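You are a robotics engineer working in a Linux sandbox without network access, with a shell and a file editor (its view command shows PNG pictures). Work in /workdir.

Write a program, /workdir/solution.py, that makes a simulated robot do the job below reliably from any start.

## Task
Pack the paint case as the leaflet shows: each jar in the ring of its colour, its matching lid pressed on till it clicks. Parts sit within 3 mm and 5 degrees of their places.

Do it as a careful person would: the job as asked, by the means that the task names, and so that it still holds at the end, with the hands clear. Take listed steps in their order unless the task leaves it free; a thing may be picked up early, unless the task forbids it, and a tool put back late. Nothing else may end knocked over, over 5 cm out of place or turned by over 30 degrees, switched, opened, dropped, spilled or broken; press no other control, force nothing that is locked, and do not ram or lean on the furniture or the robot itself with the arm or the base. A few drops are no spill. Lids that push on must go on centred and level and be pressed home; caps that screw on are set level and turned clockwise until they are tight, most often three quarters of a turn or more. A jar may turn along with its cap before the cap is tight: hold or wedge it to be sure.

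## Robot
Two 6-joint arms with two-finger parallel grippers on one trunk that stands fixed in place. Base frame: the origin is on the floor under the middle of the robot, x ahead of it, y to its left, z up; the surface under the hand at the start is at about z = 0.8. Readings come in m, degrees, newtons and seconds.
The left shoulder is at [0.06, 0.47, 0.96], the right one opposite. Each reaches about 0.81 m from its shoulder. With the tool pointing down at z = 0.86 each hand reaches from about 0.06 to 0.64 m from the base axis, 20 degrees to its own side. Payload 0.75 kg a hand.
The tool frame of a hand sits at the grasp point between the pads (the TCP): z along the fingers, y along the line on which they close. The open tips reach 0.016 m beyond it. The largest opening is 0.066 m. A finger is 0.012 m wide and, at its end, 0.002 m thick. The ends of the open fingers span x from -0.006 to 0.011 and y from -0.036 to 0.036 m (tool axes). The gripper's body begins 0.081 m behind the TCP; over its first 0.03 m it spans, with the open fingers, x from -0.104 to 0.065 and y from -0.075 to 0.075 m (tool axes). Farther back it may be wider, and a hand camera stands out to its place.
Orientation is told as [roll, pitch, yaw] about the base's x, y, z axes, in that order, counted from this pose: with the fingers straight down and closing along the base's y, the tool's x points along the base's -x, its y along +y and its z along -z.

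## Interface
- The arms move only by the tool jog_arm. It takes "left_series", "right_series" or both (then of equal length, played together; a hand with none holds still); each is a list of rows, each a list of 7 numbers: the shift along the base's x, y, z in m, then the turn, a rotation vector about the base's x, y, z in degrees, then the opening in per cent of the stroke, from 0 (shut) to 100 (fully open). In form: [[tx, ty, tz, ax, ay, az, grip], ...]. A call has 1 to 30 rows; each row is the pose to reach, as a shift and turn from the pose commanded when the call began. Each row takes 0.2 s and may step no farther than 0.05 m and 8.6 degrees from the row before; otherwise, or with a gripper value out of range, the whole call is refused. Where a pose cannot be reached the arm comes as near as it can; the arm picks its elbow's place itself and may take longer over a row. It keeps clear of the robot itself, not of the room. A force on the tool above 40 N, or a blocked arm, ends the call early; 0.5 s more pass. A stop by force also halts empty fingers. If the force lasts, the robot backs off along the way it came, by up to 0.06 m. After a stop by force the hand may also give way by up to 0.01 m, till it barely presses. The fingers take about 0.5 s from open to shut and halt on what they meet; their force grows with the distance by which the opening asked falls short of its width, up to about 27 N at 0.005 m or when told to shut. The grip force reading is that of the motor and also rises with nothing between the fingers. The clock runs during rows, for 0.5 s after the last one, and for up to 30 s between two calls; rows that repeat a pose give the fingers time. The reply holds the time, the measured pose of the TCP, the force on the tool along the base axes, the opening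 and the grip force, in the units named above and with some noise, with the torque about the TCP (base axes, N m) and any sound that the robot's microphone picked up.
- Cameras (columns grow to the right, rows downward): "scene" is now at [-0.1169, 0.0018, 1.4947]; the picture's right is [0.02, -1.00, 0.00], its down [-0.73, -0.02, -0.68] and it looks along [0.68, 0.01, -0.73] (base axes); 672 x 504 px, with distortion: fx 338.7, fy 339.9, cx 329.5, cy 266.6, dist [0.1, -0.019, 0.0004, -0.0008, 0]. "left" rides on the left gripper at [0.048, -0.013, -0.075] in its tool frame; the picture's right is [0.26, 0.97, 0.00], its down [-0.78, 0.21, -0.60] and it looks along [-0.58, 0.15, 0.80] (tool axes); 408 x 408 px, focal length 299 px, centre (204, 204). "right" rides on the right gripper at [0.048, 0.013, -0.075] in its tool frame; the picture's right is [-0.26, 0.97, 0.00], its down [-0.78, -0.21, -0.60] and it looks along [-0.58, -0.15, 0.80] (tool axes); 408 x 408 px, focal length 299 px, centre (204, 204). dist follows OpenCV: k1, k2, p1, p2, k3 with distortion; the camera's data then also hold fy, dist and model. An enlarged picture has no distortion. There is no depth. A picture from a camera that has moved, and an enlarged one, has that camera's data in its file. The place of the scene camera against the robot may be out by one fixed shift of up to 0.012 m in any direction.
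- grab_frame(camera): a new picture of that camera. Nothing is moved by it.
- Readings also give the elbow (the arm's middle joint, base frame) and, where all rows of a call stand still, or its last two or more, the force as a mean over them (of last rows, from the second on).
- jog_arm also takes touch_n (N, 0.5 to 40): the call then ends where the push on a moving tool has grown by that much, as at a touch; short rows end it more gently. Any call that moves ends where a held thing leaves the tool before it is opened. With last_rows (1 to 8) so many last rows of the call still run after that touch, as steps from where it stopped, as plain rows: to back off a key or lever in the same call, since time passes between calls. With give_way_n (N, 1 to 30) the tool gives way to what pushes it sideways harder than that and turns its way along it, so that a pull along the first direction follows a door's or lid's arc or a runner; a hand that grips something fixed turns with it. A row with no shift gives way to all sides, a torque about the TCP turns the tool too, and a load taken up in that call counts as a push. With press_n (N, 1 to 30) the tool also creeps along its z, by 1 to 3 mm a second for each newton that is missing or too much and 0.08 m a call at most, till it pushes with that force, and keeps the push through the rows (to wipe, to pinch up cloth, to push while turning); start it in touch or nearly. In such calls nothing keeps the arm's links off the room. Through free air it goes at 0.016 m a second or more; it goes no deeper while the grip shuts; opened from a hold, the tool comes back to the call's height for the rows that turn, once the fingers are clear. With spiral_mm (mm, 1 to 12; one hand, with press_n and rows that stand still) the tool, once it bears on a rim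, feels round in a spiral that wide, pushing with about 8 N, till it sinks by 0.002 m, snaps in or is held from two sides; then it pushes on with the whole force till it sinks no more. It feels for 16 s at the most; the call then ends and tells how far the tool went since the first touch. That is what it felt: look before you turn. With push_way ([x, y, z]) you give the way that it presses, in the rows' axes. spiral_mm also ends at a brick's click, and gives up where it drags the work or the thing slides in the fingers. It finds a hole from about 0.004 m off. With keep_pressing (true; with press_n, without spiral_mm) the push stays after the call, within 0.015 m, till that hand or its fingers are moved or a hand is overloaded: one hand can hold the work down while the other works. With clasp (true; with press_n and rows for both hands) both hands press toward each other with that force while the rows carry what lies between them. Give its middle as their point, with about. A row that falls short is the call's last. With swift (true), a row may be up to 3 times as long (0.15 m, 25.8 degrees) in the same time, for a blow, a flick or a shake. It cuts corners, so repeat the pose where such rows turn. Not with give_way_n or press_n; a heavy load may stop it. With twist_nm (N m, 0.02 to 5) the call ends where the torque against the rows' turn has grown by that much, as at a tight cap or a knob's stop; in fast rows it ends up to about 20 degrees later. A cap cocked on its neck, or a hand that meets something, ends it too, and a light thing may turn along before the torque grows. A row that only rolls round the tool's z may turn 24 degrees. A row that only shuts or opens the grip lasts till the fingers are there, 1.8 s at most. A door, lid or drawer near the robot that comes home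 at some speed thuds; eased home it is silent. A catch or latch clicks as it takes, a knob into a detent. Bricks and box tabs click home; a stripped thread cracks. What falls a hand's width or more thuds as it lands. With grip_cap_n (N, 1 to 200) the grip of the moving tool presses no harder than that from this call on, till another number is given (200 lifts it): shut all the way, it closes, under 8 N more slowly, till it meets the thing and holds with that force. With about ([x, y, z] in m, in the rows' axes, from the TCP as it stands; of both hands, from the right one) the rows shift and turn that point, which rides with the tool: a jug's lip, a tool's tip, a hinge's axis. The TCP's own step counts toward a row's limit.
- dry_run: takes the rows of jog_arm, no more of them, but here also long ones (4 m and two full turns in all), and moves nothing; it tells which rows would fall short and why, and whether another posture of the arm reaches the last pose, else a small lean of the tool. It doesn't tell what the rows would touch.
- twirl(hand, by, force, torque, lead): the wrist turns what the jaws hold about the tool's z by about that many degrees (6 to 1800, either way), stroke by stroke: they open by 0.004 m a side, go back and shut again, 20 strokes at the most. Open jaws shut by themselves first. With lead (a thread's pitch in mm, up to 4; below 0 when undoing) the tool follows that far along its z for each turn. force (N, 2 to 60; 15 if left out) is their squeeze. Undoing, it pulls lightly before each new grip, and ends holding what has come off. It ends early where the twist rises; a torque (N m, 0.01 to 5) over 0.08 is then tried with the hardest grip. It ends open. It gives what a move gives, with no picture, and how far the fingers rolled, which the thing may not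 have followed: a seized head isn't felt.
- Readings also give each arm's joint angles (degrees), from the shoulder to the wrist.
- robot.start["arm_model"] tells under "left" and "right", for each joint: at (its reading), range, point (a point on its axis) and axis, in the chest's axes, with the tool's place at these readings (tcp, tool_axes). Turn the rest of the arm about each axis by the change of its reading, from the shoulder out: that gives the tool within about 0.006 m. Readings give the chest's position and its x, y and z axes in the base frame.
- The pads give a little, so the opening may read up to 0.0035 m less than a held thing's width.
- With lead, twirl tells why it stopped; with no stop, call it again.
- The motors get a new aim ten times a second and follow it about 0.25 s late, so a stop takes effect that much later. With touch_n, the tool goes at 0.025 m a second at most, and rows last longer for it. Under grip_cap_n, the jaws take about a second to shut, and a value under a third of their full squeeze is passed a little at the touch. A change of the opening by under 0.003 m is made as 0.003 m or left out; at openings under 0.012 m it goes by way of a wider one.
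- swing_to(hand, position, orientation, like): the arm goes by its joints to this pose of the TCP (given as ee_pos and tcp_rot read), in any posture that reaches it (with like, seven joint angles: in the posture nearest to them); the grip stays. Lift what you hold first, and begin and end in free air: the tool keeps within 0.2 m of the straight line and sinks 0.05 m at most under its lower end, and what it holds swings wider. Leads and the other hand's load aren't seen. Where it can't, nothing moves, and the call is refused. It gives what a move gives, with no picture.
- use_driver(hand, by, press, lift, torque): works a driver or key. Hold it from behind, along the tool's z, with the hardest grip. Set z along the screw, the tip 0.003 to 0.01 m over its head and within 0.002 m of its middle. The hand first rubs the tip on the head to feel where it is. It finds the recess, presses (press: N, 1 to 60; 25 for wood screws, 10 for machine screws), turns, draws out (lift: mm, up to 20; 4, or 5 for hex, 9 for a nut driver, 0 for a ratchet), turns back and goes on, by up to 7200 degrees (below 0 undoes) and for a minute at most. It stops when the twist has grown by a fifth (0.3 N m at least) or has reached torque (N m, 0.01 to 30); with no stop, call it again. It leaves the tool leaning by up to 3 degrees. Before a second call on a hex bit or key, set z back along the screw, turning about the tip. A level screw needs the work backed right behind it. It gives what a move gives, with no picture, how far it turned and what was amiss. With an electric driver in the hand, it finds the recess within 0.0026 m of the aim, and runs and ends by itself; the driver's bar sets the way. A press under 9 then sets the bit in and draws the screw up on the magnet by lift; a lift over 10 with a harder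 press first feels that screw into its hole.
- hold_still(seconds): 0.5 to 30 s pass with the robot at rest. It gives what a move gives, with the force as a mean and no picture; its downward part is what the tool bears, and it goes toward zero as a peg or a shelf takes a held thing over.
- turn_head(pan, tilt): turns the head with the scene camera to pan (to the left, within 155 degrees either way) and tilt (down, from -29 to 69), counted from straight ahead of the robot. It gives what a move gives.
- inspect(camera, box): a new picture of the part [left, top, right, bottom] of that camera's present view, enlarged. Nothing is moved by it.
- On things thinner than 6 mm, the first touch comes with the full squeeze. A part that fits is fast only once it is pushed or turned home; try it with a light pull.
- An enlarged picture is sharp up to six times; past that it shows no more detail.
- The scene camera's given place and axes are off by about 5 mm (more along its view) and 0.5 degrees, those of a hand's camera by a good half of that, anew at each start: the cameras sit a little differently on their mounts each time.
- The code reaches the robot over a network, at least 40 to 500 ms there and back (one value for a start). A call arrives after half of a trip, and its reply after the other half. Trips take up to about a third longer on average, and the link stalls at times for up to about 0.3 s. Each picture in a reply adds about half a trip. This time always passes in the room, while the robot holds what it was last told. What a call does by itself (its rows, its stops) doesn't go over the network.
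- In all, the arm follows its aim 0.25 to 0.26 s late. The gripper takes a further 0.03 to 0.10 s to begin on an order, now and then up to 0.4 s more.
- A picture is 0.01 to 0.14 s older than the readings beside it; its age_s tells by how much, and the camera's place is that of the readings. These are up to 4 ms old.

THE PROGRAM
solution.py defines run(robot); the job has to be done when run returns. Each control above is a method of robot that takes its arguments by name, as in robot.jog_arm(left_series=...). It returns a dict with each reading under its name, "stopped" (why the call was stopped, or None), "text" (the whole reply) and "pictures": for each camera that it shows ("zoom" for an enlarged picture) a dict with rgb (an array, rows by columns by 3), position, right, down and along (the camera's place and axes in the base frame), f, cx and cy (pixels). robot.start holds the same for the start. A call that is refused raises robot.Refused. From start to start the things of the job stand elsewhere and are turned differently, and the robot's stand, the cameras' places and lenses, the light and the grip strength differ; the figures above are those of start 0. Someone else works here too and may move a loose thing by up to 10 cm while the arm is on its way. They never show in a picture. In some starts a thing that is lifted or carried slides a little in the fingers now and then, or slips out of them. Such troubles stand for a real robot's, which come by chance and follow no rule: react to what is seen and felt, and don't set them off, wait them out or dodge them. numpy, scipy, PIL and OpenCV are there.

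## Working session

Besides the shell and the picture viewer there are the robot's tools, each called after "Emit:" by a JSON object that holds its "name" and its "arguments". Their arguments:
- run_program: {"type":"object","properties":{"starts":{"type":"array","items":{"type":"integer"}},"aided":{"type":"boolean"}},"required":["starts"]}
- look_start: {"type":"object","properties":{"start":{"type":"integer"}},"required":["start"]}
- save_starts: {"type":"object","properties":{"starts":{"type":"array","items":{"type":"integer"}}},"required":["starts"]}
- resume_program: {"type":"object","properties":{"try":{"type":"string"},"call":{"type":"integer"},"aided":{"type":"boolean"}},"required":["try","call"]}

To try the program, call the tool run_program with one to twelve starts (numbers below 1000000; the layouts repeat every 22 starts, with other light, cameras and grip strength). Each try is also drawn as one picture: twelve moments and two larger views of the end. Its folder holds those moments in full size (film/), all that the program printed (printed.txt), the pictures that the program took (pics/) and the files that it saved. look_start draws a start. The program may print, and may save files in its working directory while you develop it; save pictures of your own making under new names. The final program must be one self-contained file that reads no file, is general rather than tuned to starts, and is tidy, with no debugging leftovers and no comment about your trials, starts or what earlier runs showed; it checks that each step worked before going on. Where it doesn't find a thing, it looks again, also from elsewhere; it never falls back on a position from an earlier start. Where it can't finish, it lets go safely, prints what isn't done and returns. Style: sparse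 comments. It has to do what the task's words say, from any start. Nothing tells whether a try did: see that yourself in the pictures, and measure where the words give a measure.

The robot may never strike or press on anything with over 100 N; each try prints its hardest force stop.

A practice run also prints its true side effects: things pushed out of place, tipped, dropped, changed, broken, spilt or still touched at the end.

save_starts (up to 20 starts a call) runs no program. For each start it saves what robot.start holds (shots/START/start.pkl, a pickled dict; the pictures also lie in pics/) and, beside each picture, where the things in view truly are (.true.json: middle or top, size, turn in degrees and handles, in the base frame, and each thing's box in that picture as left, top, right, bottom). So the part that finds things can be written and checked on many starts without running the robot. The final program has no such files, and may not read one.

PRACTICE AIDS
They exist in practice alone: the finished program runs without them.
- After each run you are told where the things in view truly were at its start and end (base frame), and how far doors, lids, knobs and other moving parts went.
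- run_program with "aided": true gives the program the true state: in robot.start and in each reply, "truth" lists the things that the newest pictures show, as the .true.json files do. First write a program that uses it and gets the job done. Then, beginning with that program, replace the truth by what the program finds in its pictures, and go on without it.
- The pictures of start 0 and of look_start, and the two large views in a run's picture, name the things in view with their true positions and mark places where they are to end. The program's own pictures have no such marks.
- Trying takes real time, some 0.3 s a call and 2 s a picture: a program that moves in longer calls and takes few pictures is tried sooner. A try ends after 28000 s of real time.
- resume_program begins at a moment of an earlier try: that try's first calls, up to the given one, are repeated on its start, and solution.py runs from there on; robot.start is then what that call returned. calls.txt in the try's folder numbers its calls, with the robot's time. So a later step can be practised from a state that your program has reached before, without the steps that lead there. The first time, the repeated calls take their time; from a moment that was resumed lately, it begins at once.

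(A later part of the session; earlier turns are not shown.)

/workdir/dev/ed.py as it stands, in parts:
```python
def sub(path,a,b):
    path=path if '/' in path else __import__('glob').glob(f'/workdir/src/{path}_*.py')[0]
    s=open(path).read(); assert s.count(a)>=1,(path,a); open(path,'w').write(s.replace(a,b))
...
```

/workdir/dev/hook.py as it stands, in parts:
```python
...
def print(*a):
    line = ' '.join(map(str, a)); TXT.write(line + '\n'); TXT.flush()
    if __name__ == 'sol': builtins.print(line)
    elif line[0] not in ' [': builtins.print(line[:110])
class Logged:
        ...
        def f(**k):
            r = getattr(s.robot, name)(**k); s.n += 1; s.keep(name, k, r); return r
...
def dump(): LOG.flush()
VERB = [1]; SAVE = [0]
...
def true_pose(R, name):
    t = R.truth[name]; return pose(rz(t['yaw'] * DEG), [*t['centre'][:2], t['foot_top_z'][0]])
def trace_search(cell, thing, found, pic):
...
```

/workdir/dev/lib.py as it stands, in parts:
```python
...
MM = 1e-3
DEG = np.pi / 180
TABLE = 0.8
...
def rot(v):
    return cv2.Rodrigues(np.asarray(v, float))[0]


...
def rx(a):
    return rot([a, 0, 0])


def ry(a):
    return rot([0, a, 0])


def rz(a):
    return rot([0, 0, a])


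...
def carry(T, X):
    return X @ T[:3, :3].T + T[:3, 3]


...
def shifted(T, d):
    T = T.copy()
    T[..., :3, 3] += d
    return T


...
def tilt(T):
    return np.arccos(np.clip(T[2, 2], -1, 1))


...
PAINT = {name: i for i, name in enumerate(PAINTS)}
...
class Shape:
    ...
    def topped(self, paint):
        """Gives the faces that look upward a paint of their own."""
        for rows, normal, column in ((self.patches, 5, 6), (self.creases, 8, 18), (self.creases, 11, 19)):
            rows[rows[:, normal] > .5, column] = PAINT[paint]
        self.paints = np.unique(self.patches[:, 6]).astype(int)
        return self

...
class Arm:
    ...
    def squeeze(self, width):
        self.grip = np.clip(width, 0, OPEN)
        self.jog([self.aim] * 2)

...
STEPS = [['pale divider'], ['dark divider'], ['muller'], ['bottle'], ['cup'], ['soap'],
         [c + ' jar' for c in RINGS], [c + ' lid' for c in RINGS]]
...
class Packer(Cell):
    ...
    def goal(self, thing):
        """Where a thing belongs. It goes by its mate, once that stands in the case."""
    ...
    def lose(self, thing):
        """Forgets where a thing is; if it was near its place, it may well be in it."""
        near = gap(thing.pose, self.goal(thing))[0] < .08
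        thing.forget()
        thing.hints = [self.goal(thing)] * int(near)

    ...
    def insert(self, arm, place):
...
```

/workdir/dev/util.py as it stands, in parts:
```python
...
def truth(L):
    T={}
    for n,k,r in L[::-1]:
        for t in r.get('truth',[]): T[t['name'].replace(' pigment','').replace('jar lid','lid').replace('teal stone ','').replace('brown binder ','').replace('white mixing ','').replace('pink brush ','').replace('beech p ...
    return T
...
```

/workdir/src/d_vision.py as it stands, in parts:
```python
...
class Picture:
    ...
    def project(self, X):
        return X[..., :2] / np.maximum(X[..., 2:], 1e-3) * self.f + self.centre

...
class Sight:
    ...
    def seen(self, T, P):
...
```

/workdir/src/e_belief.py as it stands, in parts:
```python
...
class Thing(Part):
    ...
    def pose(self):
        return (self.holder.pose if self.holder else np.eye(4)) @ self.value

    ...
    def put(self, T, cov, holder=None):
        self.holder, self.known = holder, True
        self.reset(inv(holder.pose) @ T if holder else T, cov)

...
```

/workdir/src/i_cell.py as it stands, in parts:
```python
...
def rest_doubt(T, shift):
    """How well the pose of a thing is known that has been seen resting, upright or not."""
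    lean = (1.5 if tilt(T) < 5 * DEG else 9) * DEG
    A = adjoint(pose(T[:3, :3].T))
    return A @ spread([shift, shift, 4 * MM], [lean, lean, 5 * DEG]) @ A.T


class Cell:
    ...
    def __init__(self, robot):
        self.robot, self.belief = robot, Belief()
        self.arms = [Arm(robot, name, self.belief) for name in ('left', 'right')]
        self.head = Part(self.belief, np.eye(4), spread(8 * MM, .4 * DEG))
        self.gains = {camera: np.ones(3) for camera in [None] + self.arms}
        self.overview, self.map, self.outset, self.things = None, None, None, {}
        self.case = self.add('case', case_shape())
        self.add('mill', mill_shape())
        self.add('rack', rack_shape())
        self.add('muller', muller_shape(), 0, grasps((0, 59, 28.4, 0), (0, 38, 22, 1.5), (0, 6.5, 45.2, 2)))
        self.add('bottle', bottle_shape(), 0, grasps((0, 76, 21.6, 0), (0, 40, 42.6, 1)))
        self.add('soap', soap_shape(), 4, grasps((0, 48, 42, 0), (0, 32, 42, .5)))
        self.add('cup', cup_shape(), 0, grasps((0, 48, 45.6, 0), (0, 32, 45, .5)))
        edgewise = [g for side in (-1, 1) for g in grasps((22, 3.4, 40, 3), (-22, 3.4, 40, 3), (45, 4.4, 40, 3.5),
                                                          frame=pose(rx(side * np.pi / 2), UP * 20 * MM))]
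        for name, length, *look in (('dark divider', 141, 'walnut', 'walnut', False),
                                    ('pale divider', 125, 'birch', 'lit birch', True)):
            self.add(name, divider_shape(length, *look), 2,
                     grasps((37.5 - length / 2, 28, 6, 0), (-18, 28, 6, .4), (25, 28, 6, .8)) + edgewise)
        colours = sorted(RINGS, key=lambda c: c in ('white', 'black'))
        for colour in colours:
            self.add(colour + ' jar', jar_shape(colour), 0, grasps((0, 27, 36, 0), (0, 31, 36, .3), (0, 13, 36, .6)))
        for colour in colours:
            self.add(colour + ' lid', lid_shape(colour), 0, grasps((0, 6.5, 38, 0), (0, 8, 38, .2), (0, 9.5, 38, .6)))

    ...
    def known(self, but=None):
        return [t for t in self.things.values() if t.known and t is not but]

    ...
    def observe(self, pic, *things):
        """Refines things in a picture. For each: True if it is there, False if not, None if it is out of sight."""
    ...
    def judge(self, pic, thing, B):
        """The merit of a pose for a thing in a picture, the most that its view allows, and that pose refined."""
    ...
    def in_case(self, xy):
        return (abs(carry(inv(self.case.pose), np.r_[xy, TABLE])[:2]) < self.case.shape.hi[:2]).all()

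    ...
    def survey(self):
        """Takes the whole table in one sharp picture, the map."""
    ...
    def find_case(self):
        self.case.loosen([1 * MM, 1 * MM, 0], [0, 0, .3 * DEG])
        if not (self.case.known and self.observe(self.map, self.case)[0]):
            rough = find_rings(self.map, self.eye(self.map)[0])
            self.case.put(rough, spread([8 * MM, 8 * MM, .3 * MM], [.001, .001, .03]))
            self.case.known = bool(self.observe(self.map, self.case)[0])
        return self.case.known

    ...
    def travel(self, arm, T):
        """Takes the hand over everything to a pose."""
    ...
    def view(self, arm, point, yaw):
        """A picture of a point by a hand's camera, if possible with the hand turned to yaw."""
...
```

View /tmp/m.jpg

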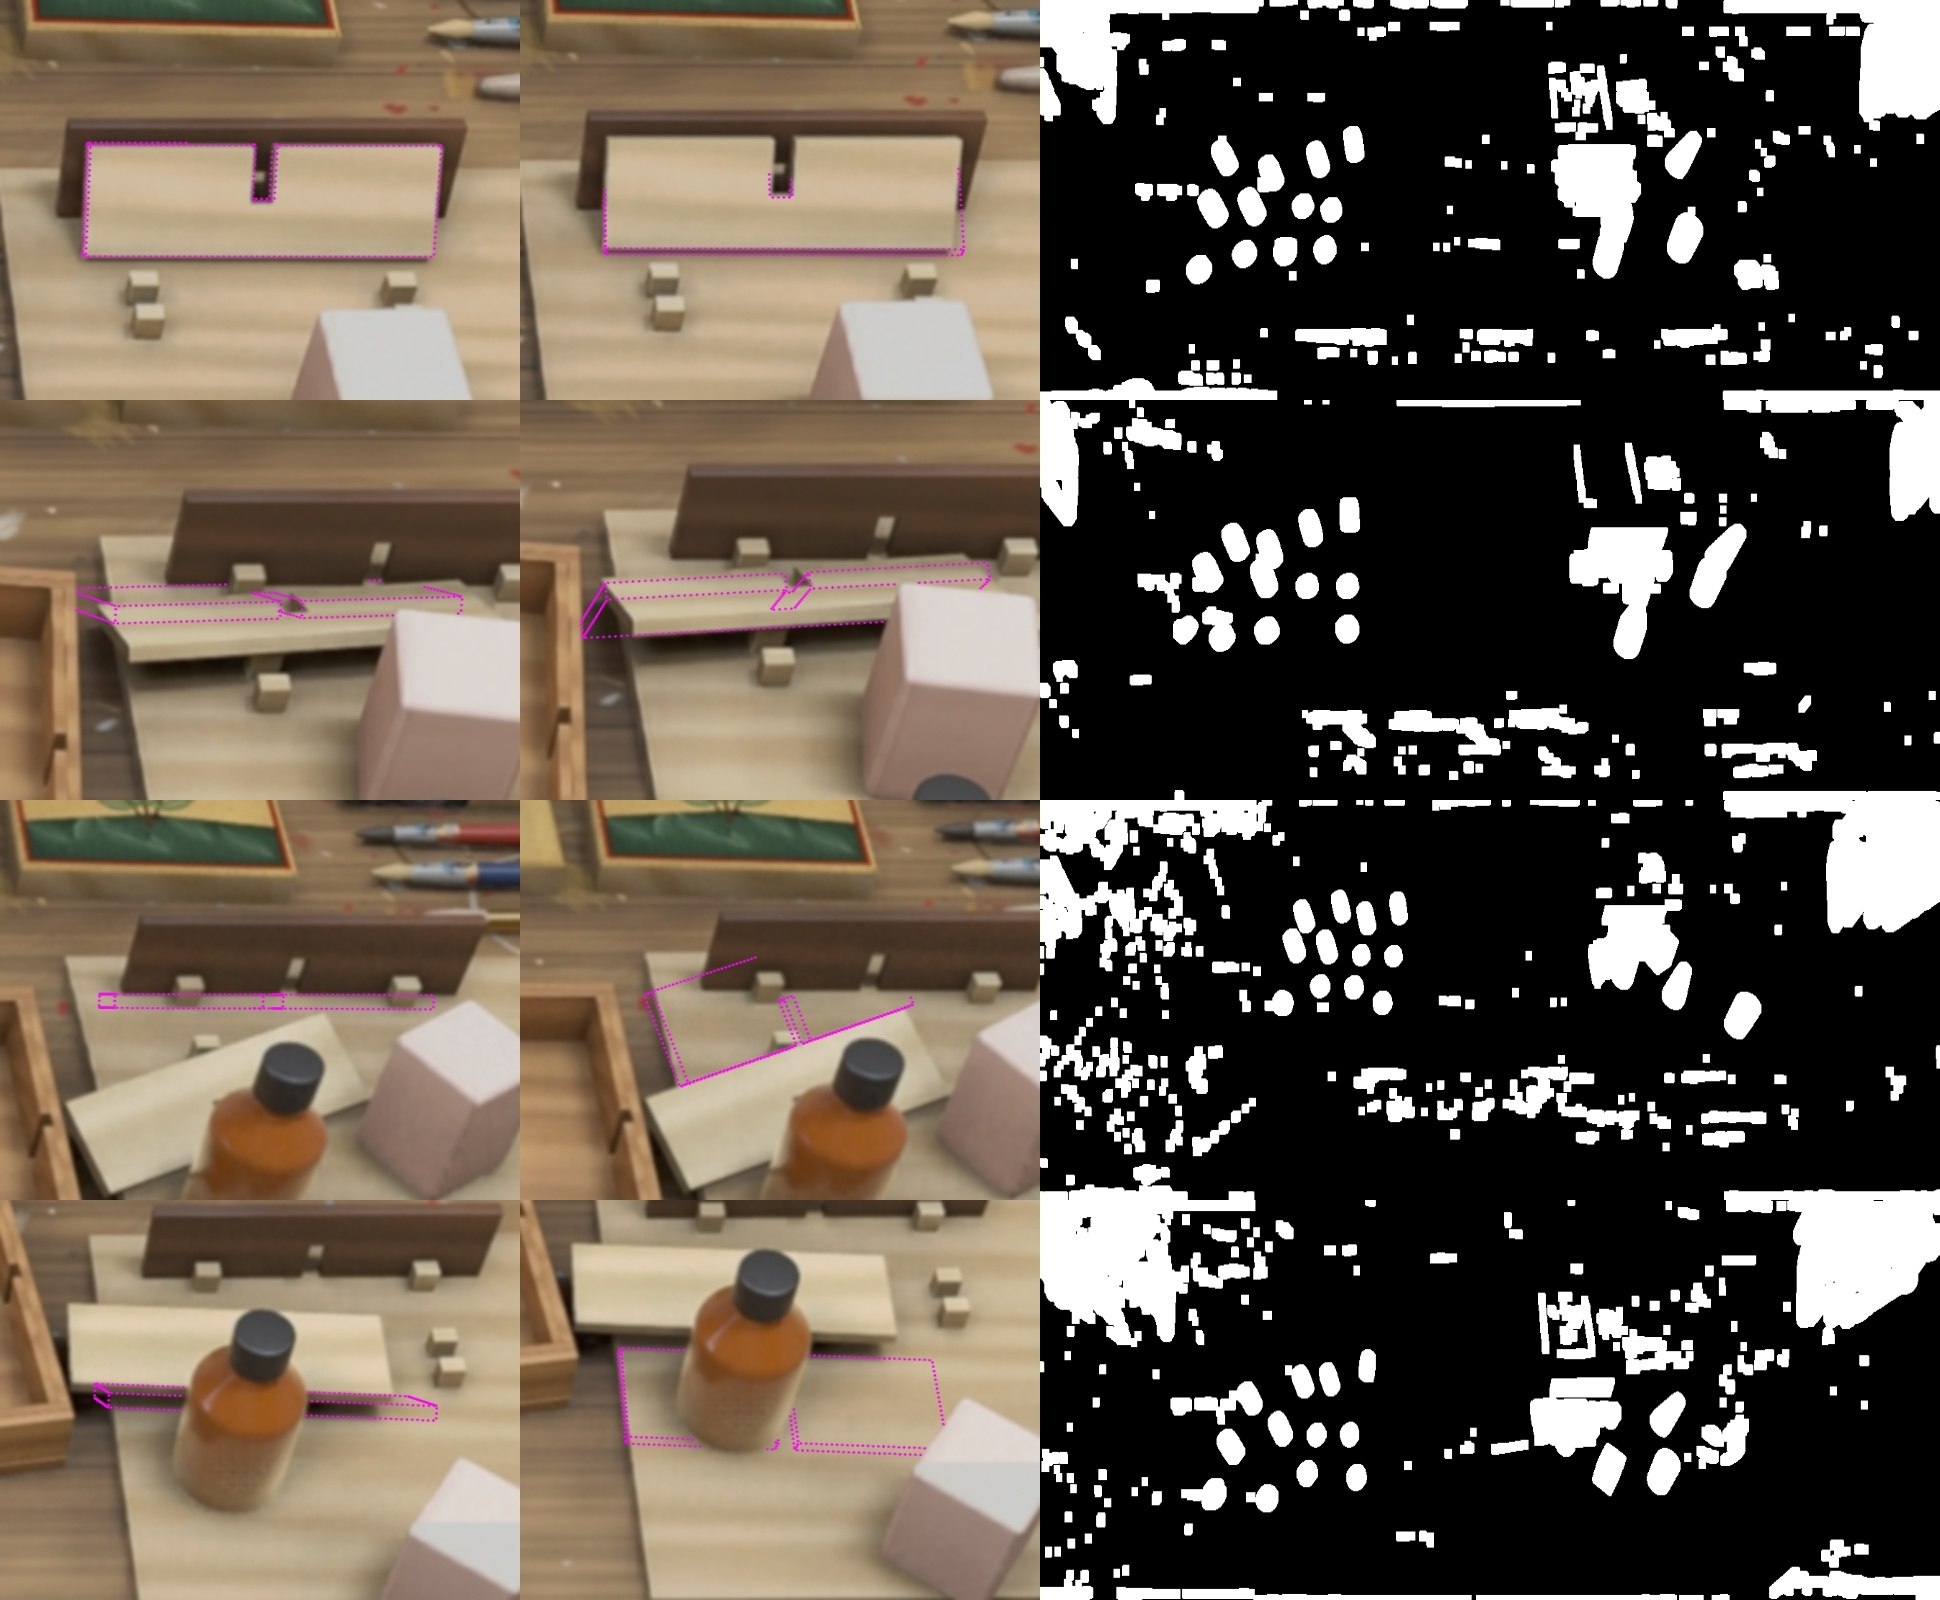

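```bash
cd /workdir; cat > /tmp/e5.py <<'E'
import sys
sys.path.insert(0,'/workdir/dev')
from ed import sub
sub('d','''        E = E[self.seen(T, E[:, :3])]
''','''        E = E[self.seen(T, E[:, :3])]
        E[:, 9] = self.lit(T, E[:, 9], np.cross(E[:, 3:6], E[:, 6:9]))
''')
sub('d','''        return self.pic.project(carry(T, S[ok, :3])), S[ok, 6].astype(int), S[ok, 7] * facing[ok]
''','''        return self.pic.project(carry(T, S[ok, :3])), self.lit(T, S[ok, 6], S[ok, 3:6]), S[ok, 7] * facing[ok]

    def lit(self, T, paint, normal):
        """Birch is paler where it faces the light from above."""
        level = abs(normal @ T[:3, :3].T @ self.up) > .6
        return np.where(level & (paint == PAINT['birch']), PAINT['lit birch'], paint).astype(int)
''')
E
grep -n "birch" src/c_models.py src/i_cell.py; cat > dev/flat2.py <<'E'
VERB[0]=1; SAVE[0]=0
del STEPS[2:]
class Enough(BaseException): pass
_deliver = Packer.deliver; DROPPED = {}
def snapshot(P, pic, thing, tag):
    who = lambda h: None if h is None else h.name
    pickle.dump(dict(P=P.belief.P, values=[p.value for p in P.belief.parts], arms=[(a.q, a.width) for a in P.arms],
        things={n: (t.known, who(t.holder), t.checked, t.last, t.home, t.fast) for n, t in P.things.items()}, gains={who(k): v for k, v in P.gains.items()},
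        map=P.map.shots, first=FIRST[0], pic=pic.shots if pic.arm else None, arm=who(pic.arm), name=thing.name, truth=P.robot.truth[thing.name], start=P.robot.start, overview=P.overview), open(f'snap_{tag}.bin', 'wb'))
FIRST = []
_ts = Packer.take_stock
def take_stock(self, anew=True):
    FIRST.append(FIRST[0] if FIRST else self.map.shots); _ts(self, anew)
Packer.take_stock = take_stock
def deliver(self, arm):
    thing = arm.load
    rng = np.random.default_rng(int(abs(self.case.pose[0, 3]) * 1e6))
    victim = 'dark divider' if rng.random() < .4 else 'pale divider'
    if thing.name == victim and not DROPPED:
        DROPPED[0] = self.robot.n
        way = (self.goal(thing) - thing.pose)[:3, 3] * [1, 1, 0]
        T = shifted(arm.pose, way * rng.uniform(0, .3) + [rng.uniform(-.012, .012), 0, rng.uniform(0.0, .05)])
        T[:3, :3] = rot(rng.normal(0, 4, 3) * DEG) @ rot(thing.pose[:3, 0] * rng.choice([-1, 1]) * rng.uniform(6, 14) * DEG) @ T[:3, :3]
        self.travel(arm, T); arm.squeeze(.03); self.robot.hold_still(seconds=1)
        arm.load = None; self.lose(thing)
        self.survey(); self.find_case()
        for t in self.known(self.case):
            if not t.holder: self.observe(self.map, t)
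        t = self.robot.truth[thing.name]; print('DROPPED', thing.name, t['centre'], t['yaw'], t['tilt'], t['foot_top_z'])
        snapshot(self, self.map, thing, 0)
        for k, yaw in enumerate((20, 70, -20)):
            pic = self.view(arm, np.r_[t['centre'][:2] + rng.normal(0, .01, 2), TABLE + .02], arm.side * yaw * DEG); snapshot(self, pic, thing, k + 1)
        found = []
        for s in (1, -1):
            for pitch in (0, -6, 6):
                R = rz(t['yaw'] * DEG) @ ry(pitch * DEG) @ rx(s * t['tilt'] * DEG)
                m, w, B = self.judge(pic, thing, pose(R, np.array(t['centre']) - R @ thing.shape.middle)); found.append((m + self.judge(self.map, thing, B)[0], B))
        m, B = max(found, key=lambda f: f[0]); print(f'TRUE merit {m:.2f} tilt {tilt(B) / DEG:.0f}')
        thing.put(B, rest_doubt(B, 3 * MM), self.case if self.in_case(B[:2, 3]) else None); self.observe(pic, thing); self.observe(self.map, thing); thing.checked = True
        return
    _deliver(self, arm)
Packer.deliver = deliver
_adv = Packer.advance
def advance(self, thing):
    if DROPPED and (self.robot.n > DROPPED[0] + 130 or not thing.known or thing.name == 'dark divider' and self.things['pale divider'].last is not None): raise Enough
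    _adv(self, thing)
Packer.advance = advance
_work = Packer.work
def work(self):
    try: _work(self)
    except Enough: print('ENOUGH')
Packer.work = work
E
python3 /tmp/e5.py; python3 - <<'E'
import sys
sys.path.insert(0,'/workdir/dev')
from ed import sub
sub('b','''    def topped(self, paint):
        """Gives the faces that look upward a paint of their own."""
        for rows, normal, column in ((self.patches, 5, 6), (self.creases, 8, 18), (self.creases, 11, 19)):
            rows[rows[:, normal] > .5, column] = PAINT[paint]
        self.paints = np.unique(self.patches[:, 6]).astype(int)
        return self

''','''    def topped(self, paint):
        """Gives the faces that look upward a paint of their own."""
        for rows, normal, column in ((self.patches, 5, 6), (self.creases, 8, 18), (self.creases, 11, 19)):
            rows[rows[:, normal] > .5, column] = PAINT[paint]
        self.paints = np.unique(self.patches[:, 6]).astype(int)
        return self

''')
E
```

```text
src/c_models.py:108:        s.block((-119, -97 + 34.5 * k, 90), (119, -75.5 + 34.5 * k, 100), 'birch', edges=True)
src/c_models.py:110:        s.block((u, -97, 0), (u + 14, 97, 90), 'birch', edges=True)
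src/i_cell.py:35:                                    ('pale divider', 125, 'birch', 'lit birch', True)):
```

```bash
cd /workdir; python3 /tmp/e5.py 2>&1 | tail -1; grep -n "def lit" src/d_vision.py; sed -i "108s/'birch'/'slat'/;110s/'birch'/'slat'/" src/c_models.py; python3 - <<'E'
import sys
sys.path.insert(0,'/workdir/dev')
from ed import sub
sub('b',"    'any': (0, 200, -1, 2, -1, 2),\n","    'slat': (38, 6, .30, .62, .22, 1.2), 'any': (0, 200, -1, 2, -1, 2),\n")
E
grep -c "self.lit" src/d_vision.py; grep -n "self.lit" src/d_vision.py; ./build.sh flat2.py; cp solution.py /tmp/N.py; python3 -m py_compile solution.py
```

```text
AssertionError: ('/workdir/src/d_vision.py', '        return self.pic.project(carry(T, S[ok, :3])), S[ok, 6].astype(int), S[ok, 7] * facing[ok]\n')
154:    def lit(self, T, paint, normal):
3
135:        E[:, 9] = self.lit(T, E[:, 9], np.cross(E[:, 3:6], E[:, 6:9]))
136:        E[:, 9] = self.lit(T, E[:, 9], np.cross(E[:, 3:6], E[:, 6:9]))
152:        return self.pic.project(carry(T, S[ok, :3])), self.lit(T, S[ok, 6], S[ok, 3:6]), S[ok, 7] * facing[ok]
```

```bash
cd /workdir; sed -i 136d src/d_vision.py; sed -n 131,138p src/d_vision.py; ./build.sh flat2.py; cp solution.py /tmp/N.py; python3 -m py_compile solution.py
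```

```text
    def outline(self, T, most=500):
        """The edge samples in view, their pixels, and their outward normals in the picture."""
        E = self.shape.edges(inv(T)[:3, 3])
        E = E[self.seen(T, E[:, :3])]
        E[:, 9] = self.lit(T, E[:, 9], np.cross(E[:, 3:6], E[:, 6:9]))
        uv = self.pic.project(carry(T, E[:, :3]))
        along, inward = (self.pic.project(carry(T, E[:, :3] + E[:, k:k + 3] * 1e-4)) - uv for k in (3, 6))
        normal = unit(along[:, ::-1] * [1, -1])
```

Emit:
{"name": "run_program", "arguments": {"starts": [2002,2003,2004,2005,2006,2007,2008,2009], "aided": true}}

```text
start 2002: the program ran to its end; ended at 178 s after 87 calls; force stops 0; side effects: none; picture: runs/038_start2002/film.png
truly, at the start (base frame, m): beech paint case middle [0.47, -0.001, 0.817], turned -96.0 degrees; white pigment jar middle [0.47, 0.384, 0.831], turned -90.0 degrees; yellow pigment jar middle [0.57, 0.323, 0.831], turned -31.0 degrees; red pigment jar middle [0.54, 0.456, 0.831], turned -90.0 degrees; green pigment jar middle [0.603, 0.256, 0.826], turned 166.0 degrees; blue pigment jar middle [0.481, 0.487, 0.831], turned 134.0 degrees; black pigment jar middle [0.526, 0.388, 0.831], turned 139.0 degrees; pale divider middle [0.5, -0.275, 0.828], turned -90.0 degrees; dark divider middle [0.55, -0.275, 0.828], turned -90.0 degrees; teal stone muller middle [0.522, -0.451, 0.841], turned 79.0 degrees; brown binder bottle middle [0.37, -0.243, 0.851], turned -89.0 degrees; white mixing cup middle [0.454, -0.394, 0.836], turned 92.0 degrees; pink brush soap middle [0.459, -0.274, 0.837], turned 171.0 degrees; white jar lid middle [0.395, 0.502, 0.812], turned 68.0 degrees; yellow jar lid middle [0.392, 0.363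, 0.814], turned 127.0 degrees; red jar lid middle [0.47, 0.24, 0.814], turned -90.0 degrees
truly, at the end (base frame, m): beech paint case middle [0.47, -0.001, 0.817], turned -96.0 degrees; white pigment jar middle [0.47, 0.384, 0.831], turned -90.0 degrees; yellow pigment jar middle [0.57, 0.323, 0.831], turned -31.0 degrees; red pigment jar middle [0.54, 0.456, 0.831], turned -90.0 degrees; green pigment jar middle [0.603, 0.256, 0.826], turned 166.0 degrees; blue pigment jar middle [0.481, 0.487, 0.831], turned 134.0 degrees; black pigment jar middle [0.526, 0.388, 0.831], turned 139.0 degrees; pale divider middle [0.461, -0.093, 0.829], turned 84.0 degrees; dark divider middle [0.55, -0.275, 0.828], turned -90.0 degrees; teal stone muller middle [0.522, -0.451, 0.841], turned 79.0 degrees; brown binder bottle middle [0.37, -0.243, 0.851], turned -89.0 degrees; white mixing cup middle [0.454, -0.394, 0.836], turned 92.0 degrees; pink brush soap middle [0.458, -0.274, 0.837], turned 171.0 degrees; white jar lid middle [0.395, 0.502, 0.812], turned 68.0 degrees; yellow jar lid middle [0.392, 0.363, 0.814], turned 127.0 degrees; red jar lid middle [0.47, 0.24, 0.814], turned -90.0 degrees
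DROPPED pale divider [0.501, -0.269, 0.828] -90.0 0 [0.808, 0.848]
TRUE merit 1.61 tilt 1
ENOUGH
Not done: dark divider
END calls 87 t=457 clock=178 272496

start 2003: the program ran to its end; ended at 307 s after 127 calls; force stops 0; side effects: none; picture: runs/038_start2003/film.png
truly, at the start (base frame, m): beech paint case middle [0.421, 0.057, 0.817], turned -94.0 degrees; white pigment jar middle [0.411, 0.435, 0.831], turned -87.0 degrees; yellow pigment jar middle [0.503, 0.333, 0.831], turned -81.0 degrees; red pigment jar middle [0.506, 0.522, 0.831], turned -4.0 degrees; green pigment jar middle [0.54, 0.268, 0.827], turned 81.0 degrees; blue pigment jar middle [0.407, 0.507, 0.831], turned -87.0 degrees; black pigment jar middle [0.475, 0.418, 0.831], turned 8.0 degrees; pale divider middle [0.45, -0.225, 0.828], turned -90.0 degrees; dark divider middle [0.5, -0.225, 0.828], turned -90.0 degrees; teal stone muller middle [0.509, -0.402, 0.84], turned -107.0 degrees; brown binder bottle middle [0.328, -0.218, 0.851], turned -86.0 degrees; white mixing cup middle [0.351, -0.356, 0.836], turned 56.0 degrees; pink brush soap middle [0.385, -0.243, 0.837], turned 1.0 degrees; white jar lid middle [0.316, 0.504, 0.814], turned 3.0 degrees; yellow jar lid middle [0.345, 0.359, 0.814], turned -87.0 degrees; red jar lid middle [0.418, 0.291, 0.814], turned -87.0 degrees
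truly, at the end (base frame, m): beech paint case middle [0.421, 0.057, 0.817], turned -94.0 degrees; white pigment jar middle [0.411, 0.435, 0.831], turned -87.0 degrees; yellow pigment jar middle [0.503, 0.333, 0.831], turned -81.0 degrees; red pigment jar middle [0.506, 0.522, 0.831], turned -4.0 degrees; green pigment jar middle [0.54, 0.268, 0.827], turned 81.0 degrees; blue pigment jar middle [0.407, 0.507, 0.831], turned -87.0 degrees; black pigment jar middle [0.475, 0.418, 0.831], turned 8.0 degrees; pale divider middle [0.414, -0.035, 0.829], turned 86.0 degrees; dark divider middle [0.504, -0.238, 0.828], turned -90.0 degrees; teal stone muller middle [0.51, -0.404, 0.84], turned -110.0 degrees; brown binder bottle middle [0.324, -0.221, 0.851], turned -87.0 degrees; white mixing cup middle [0.351, -0.358, 0.836], turned 56.0 degrees; pink brush soap middle [0.383, -0.245, 0.837], turned 2.0 degrees; white jar lid middle [0.316, 0.504, 0.814], turned 3.0 degrees; yellow jar lid middle [0.345, 0.359, 0.814], turned -87.0 degrees; red jar lid middle [0.418, 0.291, 0.814], turned -87.0 degrees
DROPPED pale divider [0.469, -0.189, 0.819] -92.0 116 [0.808, 0.831]
TRUE merit 1.48 tilt 123
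the pale divider has to be taken in another way
the pale divider is out of reach
ENOUGH
Not done: dark divider
END calls 127 t=585 clock=307 260396

start 2004: the program ran to its end; ended at 165 s after 89 calls; force stops 0; side effects: none; picture: runs/038_start2004/film.png
truly, at the start (base frame, m): beech paint case middle [0.356, -0.051, 0.817], turned -101.0 degrees; white pigment jar middle [0.37, 0.334, 0.831], turned -90.0 degrees; yellow pigment jar middle [0.469, 0.249, 0.831], turned 169.0 degrees; red pigment jar middle [0.46, 0.401, 0.831], turned 55.0 degrees; green pigment jar middle [0.471, 0.189, 0.831], turned -150.0 degrees; blue pigment jar middle [0.37, 0.406, 0.831], turned -90.0 degrees; black pigment jar middle [0.44, 0.334, 0.831], turned -90.0 degrees; pale divider middle [0.422, -0.348, 0.828], turned -91.0 degrees; dark divider middle [0.472, -0.349, 0.828], turned -91.0 degrees; teal stone muller middle [0.372, -0.454, 0.844], turned -49.0 degrees; brown binder bottle middle [0.368, -0.264, 0.851], turned -91.0 degrees; white mixing cup middle [0.237, -0.311, 0.822], turned -101.0 degrees; pink brush soap middle [0.294, -0.466, 0.837], turned 36.0 degrees; white jar lid middle [0.296, 0.446, 0.814], turned 162.0 degrees; yellow jar lid middle [0.3, 0.262, 0.814], turned -90.0 degrees; red jar lid middle [0.37, 0.19, 0.814], turned -90.0 degrees
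truly, at the end (base frame, m): beech paint case middle [0.356, -0.051, 0.817], turned -101.0 degrees; white pigment jar middle [0.37, 0.334, 0.831], turned -90.0 degrees; yellow pigment jar middle [0.469, 0.249, 0.831], turned 169.0 degrees; red pigment jar middle [0.46, 0.401, 0.831], turned 55.0 degrees; green pigment jar middle [0.471, 0.189, 0.831], turned -150.0 degrees; blue pigment jar middle [0.37, 0.406, 0.831], turned -90.0 degrees; black pigment jar middle [0.44, 0.334, 0.831], turned -90.0 degrees; pale divider middle [0.338, -0.143, 0.829], turned -101.0 degrees; dark divider middle [0.339, -0.142, 0.829], turned 169.0 degrees; teal stone muller middle [0.372, -0.454, 0.844], turned -49.0 degrees; brown binder bottle middle [0.368, -0.264, 0.851], turned -91.0 degrees; white mixing cup middle [0.237, -0.311, 0.822], turned -101.0 degrees; pink brush soap middle [0.294, -0.466, 0.837], turned 36.0 degrees; white jar lid middle [0.296, 0.446, 0.814], turned 162.0 degrees; yellow jar lid middle [0.3, 0.262, 0.814], turned -90.0 degrees; red jar lid middle [0.37, 0.19, 0.814], turned -90.0 degrees
The case is packed.
END calls 89 t=444 clock=165 270624

start 2005: the program ran to its end; ended at 206 s after 111 calls; force stops 0; side effects: none; picture: runs/038_start2005/film.png
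truly, at the start (base frame, m): beech paint case middle [0.478, 0.053, 0.817], turned -88.0 degrees; white pigment jar middle [0.478, 0.424, 0.831], turned -141.0 degrees; yellow pigment jar middle [0.613, 0.362, 0.818], turned 93.0 degrees; red pigment jar middle [0.547, 0.54, 0.831], turned -70.0 degrees; green pigment jar middle [0.54, 0.29, 0.831], turned -90.0 degrees; blue pigment jar middle [0.473, 0.525, 0.831], turned -102.0 degrees; black pigment jar middle [0.613, 0.45, 0.818], turned -87.0 degrees; pale divider middle [0.494, -0.233, 0.828], turned -85.0 degrees; dark divider middle [0.544, -0.229, 0.828], turned -85.0 degrees; teal stone muller middle [0.526, -0.356, 0.844], turned -85.0 degrees; brown binder bottle middle [0.431, -0.158, 0.851], turned -37.0 degrees; white mixing cup middle [0.356, -0.365, 0.832], turned -43.0 degrees; pink brush soap middle [0.35, -0.271, 0.834], turned -83.0 degrees; white jar lid middle [0.384, 0.501, 0.814], turned 24.0 degrees; yellow jar lid middle [0.373, 0.373, 0.814], turned -93.0 degrees; red jar lid middle [0.441, 0.303, 0.814], turned -110.0 degrees
truly, at the end (base frame, m): beech paint case middle [0.478, 0.053, 0.817], turned -88.0 degrees; white pigment jar middle [0.478, 0.424, 0.831], turned -141.0 degrees; yellow pigment jar middle [0.613, 0.362, 0.818], turned 93.0 degrees; red pigment jar middle [0.547, 0.54, 0.831], turned -70.0 degrees; green pigment jar middle [0.54, 0.29, 0.831], turned -90.0 degrees; blue pigment jar middle [0.473, 0.525, 0.831], turned -102.0 degrees; black pigment jar middle [0.613, 0.45, 0.818], turned -87.0 degrees; pale divider middle [0.481, -0.04, 0.829], turned -88.0 degrees; dark divider middle [0.481, -0.04, 0.829], turned -178.0 degrees; teal stone muller middle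 [0.525, -0.356, 0.844], turned -85.0 degrees; brown binder bottle middle [0.431, -0.158, 0.851], turned -37.0 degrees; white mixing cup middle [0.356, -0.365, 0.832], turned -43.0 degrees; pink brush soap middle [0.35, -0.271, 0.834], turned -83.0 degrees; white jar lid middle [0.384, 0.501, 0.814], turned 24.0 degrees; yellow jar lid middle [0.373, 0.373, 0.814], turned -93.0 degrees; red jar lid middle [0.441, 0.303, 0.814], turned -110.0 degrees
The case is packed.
END calls 111 t=481 clock=206 257192

start 2006: the program ran to its end; ended at 154 s after 86 calls; force stops 0; side effects: none; picture: runs/038_start2006/film.png
truly, at the start (base frame, m): beech paint case middle [0.516, -0.08, 0.817], turned -90.0 degrees; white pigment jar middle [0.535, 0.335, 0.831], turned -92.0 degrees; yellow pigment jar middle [0.603, 0.261, 0.831], turned -92.0 degrees; red pigment jar middle [0.607, 0.405, 0.831], turned -92.0 degrees; green pigment jar middle [0.629, 0.19, 0.831], turned 133.0 degrees; blue pigment jar middle [0.537, 0.407, 0.831], turned -92.0 degrees; black pigment jar middle [0.633, 0.325, 0.831], turned -22.0 degrees; pale divider middle [0.569, -0.356, 0.828], turned -90.0 degrees; dark divider middle [0.619, -0.356, 0.828], turned -90.0 degrees; teal stone muller middle [0.45, -0.405, 0.844], turned 137.0 degrees; brown binder bottle middle [0.489, -0.307, 0.851], turned -90.0 degrees; white mixing cup middle [0.4, -0.52, 0.828], turned -103.0 degrees; pink brush soap middle [0.525, -0.39, 0.837], turned -148.0 degrees; white jar lid middle [0.43, 0.406, 0.813], turned 166.0 degrees; yellow jar lid middle [0.463, 0.265, 0.814], turned -92.0 degrees; red jar lid middle [0.531, 0.191, 0.814], turned -92.0 degrees
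truly, at the end (base frame, m): beech paint case middle [0.516, -0.08, 0.817], turned -90.0 degrees; white pigment jar middle [0.535, 0.335, 0.831], turned -92.0 degrees; yellow pigment jar middle [0.603, 0.261, 0.831], turned -92.0 degrees; red pigment jar middle [0.607, 0.405, 0.831], turned -92.0 degrees; green pigment jar middle [0.629, 0.19, 0.831], turned 133.0 degrees; blue pigment jar middle [0.537, 0.407, 0.831], turned -92.0 degrees; black pigment jar middle [0.633, 0.325, 0.831], turned -22.0 degrees; pale divider middle [0.516, -0.173, 0.829], turned 90.0 degrees; dark divider middle [0.516, -0.172, 0.829], turned -180.0 degrees; teal stone muller middle [0.45, -0.405, 0.844], turned 137.0 degrees; brown binder bottle middle [0.489, -0.307, 0.851], turned -90.0 degrees; white mixing cup middle [0.4, -0.52, 0.828], turned -103.0 degrees; pink brush soap middle [0.525, -0.39, 0.837], turned -148.0 degrees; white jar lid middle [0.43, 0.406, 0.813], turned 166.0 degrees; yellow jar lid middle [0.463, 0.265, 0.814], turned -92.0 degrees; red jar lid middle [0.531, 0.191, 0.814], turned -92.0 degrees
The case is packed.
END calls 86 t=424 clock=154 257000

start 2007: the program ran to its end; ended at 201 s after 90 calls; force stops 0; side effects: none; picture: runs/038_start2007/film.png
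truly, at the start (base frame, m): beech paint case middle [0.45, 0.058, 0.817], turned -96.0 degrees; white pigment jar middle [0.42, 0.434, 0.831], turned -90.0 degrees; yellow pigment jar middle [0.49, 0.362, 0.831], turned -90.0 degrees; red pigment jar middle [0.539, 0.546, 0.827], turned 118.0 degrees; green pigment jar middle [0.49, 0.29, 0.831], turned -90.0 degrees; blue pigment jar middle [0.441, 0.493, 0.831], turned 20.0 degrees; black pigment jar middle [0.521, 0.426, 0.831], turned 171.0 degrees; pale divider middle [0.436, -0.231, 0.828], turned -90.0 degrees; dark divider middle [0.486, -0.231, 0.828], turned -90.0 degrees; teal stone muller middle [0.502, -0.385, 0.844], turned 135.0 degrees; brown binder bottle middle [0.341, -0.165, 0.851], turned 175.0 degrees; white mixing cup middle [0.355, -0.386, 0.836], turned 107.0 degrees; pink brush soap middle [0.394, -0.238, 0.837], turned -179.0 degrees; white jar lid middle [0.321, 0.543, 0.811], turned 171.0 degrees; yellow jar lid middle [0.331, 0.369, 0.814], turned -156.0 degrees; red jar lid middle [0.42, 0.29, 0.814], turned -90.0 degrees
truly, at the end (base frame, m): beech paint case middle [0.45, 0.058, 0.817], turned -96.0 degrees; white pigment jar middle [0.42, 0.434, 0.831], turned -90.0 degrees; yellow pigment jar middle [0.49, 0.362, 0.831], turned -90.0 degrees; red pigment jar middle [0.539, 0.546, 0.827], turned 118.0 degrees; green pigment jar middle [0.49, 0.29, 0.831], turned -90.0 degrees; blue pigment jar middle [0.441, 0.493, 0.831], turned 20.0 degrees; black pigment jar middle [0.521, 0.426, 0.831], turned 171.0 degrees; pale divider middle [0.44, -0.035, 0.829], turned 84.0 degrees; dark divider middle [0.44, -0.035, 0.829], turned 174.0 degrees; teal stone muller middle [0.502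, -0.385, 0.844], turned 135.0 degrees; brown binder bottle middle [0.341, -0.165, 0.851], turned 175.0 degrees; white mixing cup middle [0.355, -0.386, 0.836], turned 107.0 degrees; pink brush soap middle [0.333, -0.254, 0.837], turned -177.0 degrees; white jar lid middle [0.321, 0.543, 0.811], turned 171.0 degrees; yellow jar lid middle [0.331, 0.369, 0.814], turned -156.0 degrees; red jar lid middle [0.42, 0.29, 0.814], turned -90.0 degrees
The case is packed.
END calls 90 t=488 clock=200 269640

start 2008: the program ran to its end; ended at 326 s after 138 calls; force stops 0; side effects: none; picture: runs/038_start2008/film.png
truly, at the start (base frame, m): beech paint case middle [0.38, 0.01, 0.817], turned -90.0 degrees; white pigment jar middle [0.37, 0.384, 0.831], turned -90.0 degrees; yellow pigment jar middle [0.44, 0.312, 0.831], turned -90.0 degrees; red pigment jar middle [0.463, 0.51, 0.827], turned -144.0 degrees; green pigment jar middle [0.49, 0.424, 0.827], turned -78.0 degrees; blue pigment jar middle [0.342, 0.461, 0.831], turned -49.0 degrees; black pigment jar middle [0.43, 0.41, 0.831], turned -5.0 degrees; pale divider middle [0.4, -0.275, 0.828], turned -90.0 degrees; dark divider middle [0.45, -0.275, 0.828], turned -90.0 degrees; teal stone muller middle [0.438, -0.403, 0.844], turned 67.0 degrees; brown binder bottle middle [0.33, -0.198, 0.851], turned 144.0 degrees; white mixing cup middle [0.3, -0.432, 0.836], turned -67.0 degrees; pink brush soap middle [0.307, -0.299, 0.837], turned 11.0 degrees; white jar lid middle [0.264, 0.452, 0.813], turned 54.0 degrees; yellow jar lid middle [0.293, 0.323, 0.814], turned 106.0 degrees; red jar lid middle [0.311, 0.217, 0.814], turned 81.0 degrees
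truly, at the end (base frame, m): beech paint case middle [0.38, 0.01, 0.817], turned -90.0 degrees; white pigment jar middle [0.37, 0.384, 0.831], turned -90.0 degrees; yellow pigment jar middle [0.44, 0.312, 0.831], turned -90.0 degrees; red pigment jar middle [0.463, 0.51, 0.827], turned -144.0 degrees; green pigment jar middle [0.49, 0.424, 0.827], turned -78.0 degrees; blue pigment jar middle [0.342, 0.461, 0.831], turned -49.0 degrees; black pigment jar middle [0.43, 0.41, 0.831], turned -5.0 degrees; pale divider middle [0.38, -0.084, 0.829], turned 90.0 degrees; dark divider middle [0.45, -0.275, 0.828], turned -90.0 degrees; teal stone muller middle [0.438, -0.403, 0.844], turned 67.0 degrees; brown binder bottle middle [0.334, -0.222, 0.851], turned 138.0 degrees; white mixing cup middle [0.3, -0.432, 0.836], turned -67.0 degrees; pink brush soap middle [0.307, -0.299, 0.837], turned 11.0 degrees; white jar lid middle [0.264, 0.452, 0.813], turned 54.0 degrees; yellow jar lid middle [0.293, 0.323, 0.814], turned 106.0 degrees; red jar lid middle [0.311, 0.217, 0.814], turned 81.0 degrees
DROPPED pale divider [0.377, -0.228, 0.818] -89.0 112 [0.808, 0.829]
TRUE merit 1.45 tilt 115
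the pale divider is out of reach
the pale divider has to be taken in another way
the fingers found no pale divider
ENOUGH
Not done: dark divider
END calls 138 t=613 clock=326 258352

start 2009: the program ran to its end; ended at 1697 s after 576 calls; force stops 2, the hardest at 50 N; side effects: none; picture: runs/038_start2009/film.png
truly, at the start (base frame, m): beech paint case middle [0.409, 0.054, 0.817], turned -82.0 degrees; white pigment jar middle [0.37, 0.434, 0.831], turned -90.0 degrees; yellow pigment jar middle [0.471, 0.354, 0.831], turned 161.0 degrees; red pigment jar middle [0.431, 0.522, 0.831], turned -128.0 degrees; green pigment jar middle [0.513, 0.277, 0.818], turned 94.0 degrees; blue pigment jar middle [0.337, 0.526, 0.831], turned -68.0 degrees; black pigment jar middle [0.466, 0.414, 0.831], turned 8.0 degrees; pale divider middle [0.4, -0.225, 0.828], turned -90.0 degrees; dark divider middle [0.45, -0.225, 0.828], turned -90.0 degrees; teal stone muller middle [0.388, -0.4, 0.841], turned -124.0 degrees; brown binder bottle middle [0.351, -0.176, 0.851], turned -1.0 degrees; white mixing cup middle [0.282, -0.355, 0.836], turned -109.0 degrees; pink brush soap middle [0.288, -0.249, 0.837], turned 142.0 degrees; white jar lid middle [0.267, 0.538, 0.812], turned 76.0 degrees; yellow jar lid middle [0.3, 0.362, 0.814], turned -90.0 degrees; red jar lid middle [0.37, 0.29, 0.814], turned -90.0 degrees
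truly, at the end (base frame, m): beech paint case middle [0.409, 0.054, 0.817], turned -82.0 degrees; white pigment jar middle [0.37, 0.434, 0.831], turned -90.0 degrees; yellow pigment jar middle [0.471, 0.354, 0.831], turned 161.0 degrees; red pigment jar middle [0.431, 0.522, 0.831], turned -128.0 degrees; green pigment jar middle [0.513, 0.277, 0.818], turned 94.0 degrees; blue pigment jar middle [0.337, 0.526, 0.831], turned -68.0 degrees; black pigment jar middle [0.466, 0.414, 0.831], turned 8.0 degrees; pale divider middle [0.408, -0.223, 0.828], turned -90.0 degrees; dark divider middle [0.458, -0.223, 0.828], turned -90.0 degrees; teal stone muller middle [0.39, -0.399, 0.841], turned -127.0 degrees; brown binder bottle middle [0.356, -0.174, 0.851], turned -1.0 degrees; white mixing cup middle [0.287, -0.354, 0.836], turned -109.0 degrees; pink brush soap middle [0.302, -0.235, 0.837], turned 143.0 degrees; white jar lid middle [0.267, 0.538, 0.812], turned 76.0 degrees; yellow jar lid middle [0.3, 0.362, 0.814], turned -90.0 degrees; red jar lid middle [0.37, 0.29, 0.814], turned -90.0 degrees
the pale divider is not where it was
the right arm was stopped: stopped in row 4 (right hand): the force on the tool passed its limit at 50 N (the 
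the pale divider is not where it was
the pale divider is not where it was
the fingers found no pale divider
the pale divider is not where it was
the pale divider is not where it was
the right arm was stopped: stopped in row 7 (right hand): the force on the tool passed its limit at 44 N (the 
the pale divider is not where it was
the fingers found no pale divider
the pale divider is not where it was
the fingers found no pale divider
the pale divider has to be taken in another way
the pale divider is out of reach
the pale divider is not where it was
the fingers found no pale divider
the fingers found no pale divider
the fingers found no pale divider
the fingers found no pale divider
something is in the way of the fingers at the pale divider
the pale divider has to be taken in another way
the pale divider is out of reach
the fingers found no pale divider
the pale divider is not where it was
the fingers found no pale divider
the fingers found no pale divider
the pale divider has to be taken in another way
the pale divider is out of reach
something is in the way of the fingers at the pale divider
the pale divider is not where it was
the fingers found no pale divider
the pale divider is not where it was
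the fingers found no pale divider
the pale divider is not where it was
the pale divider is not where it was
the pale divider has to be taken in another way
Not done: pale divider, dark divider
END calls 576 t=2336 clock=1696 271216
```

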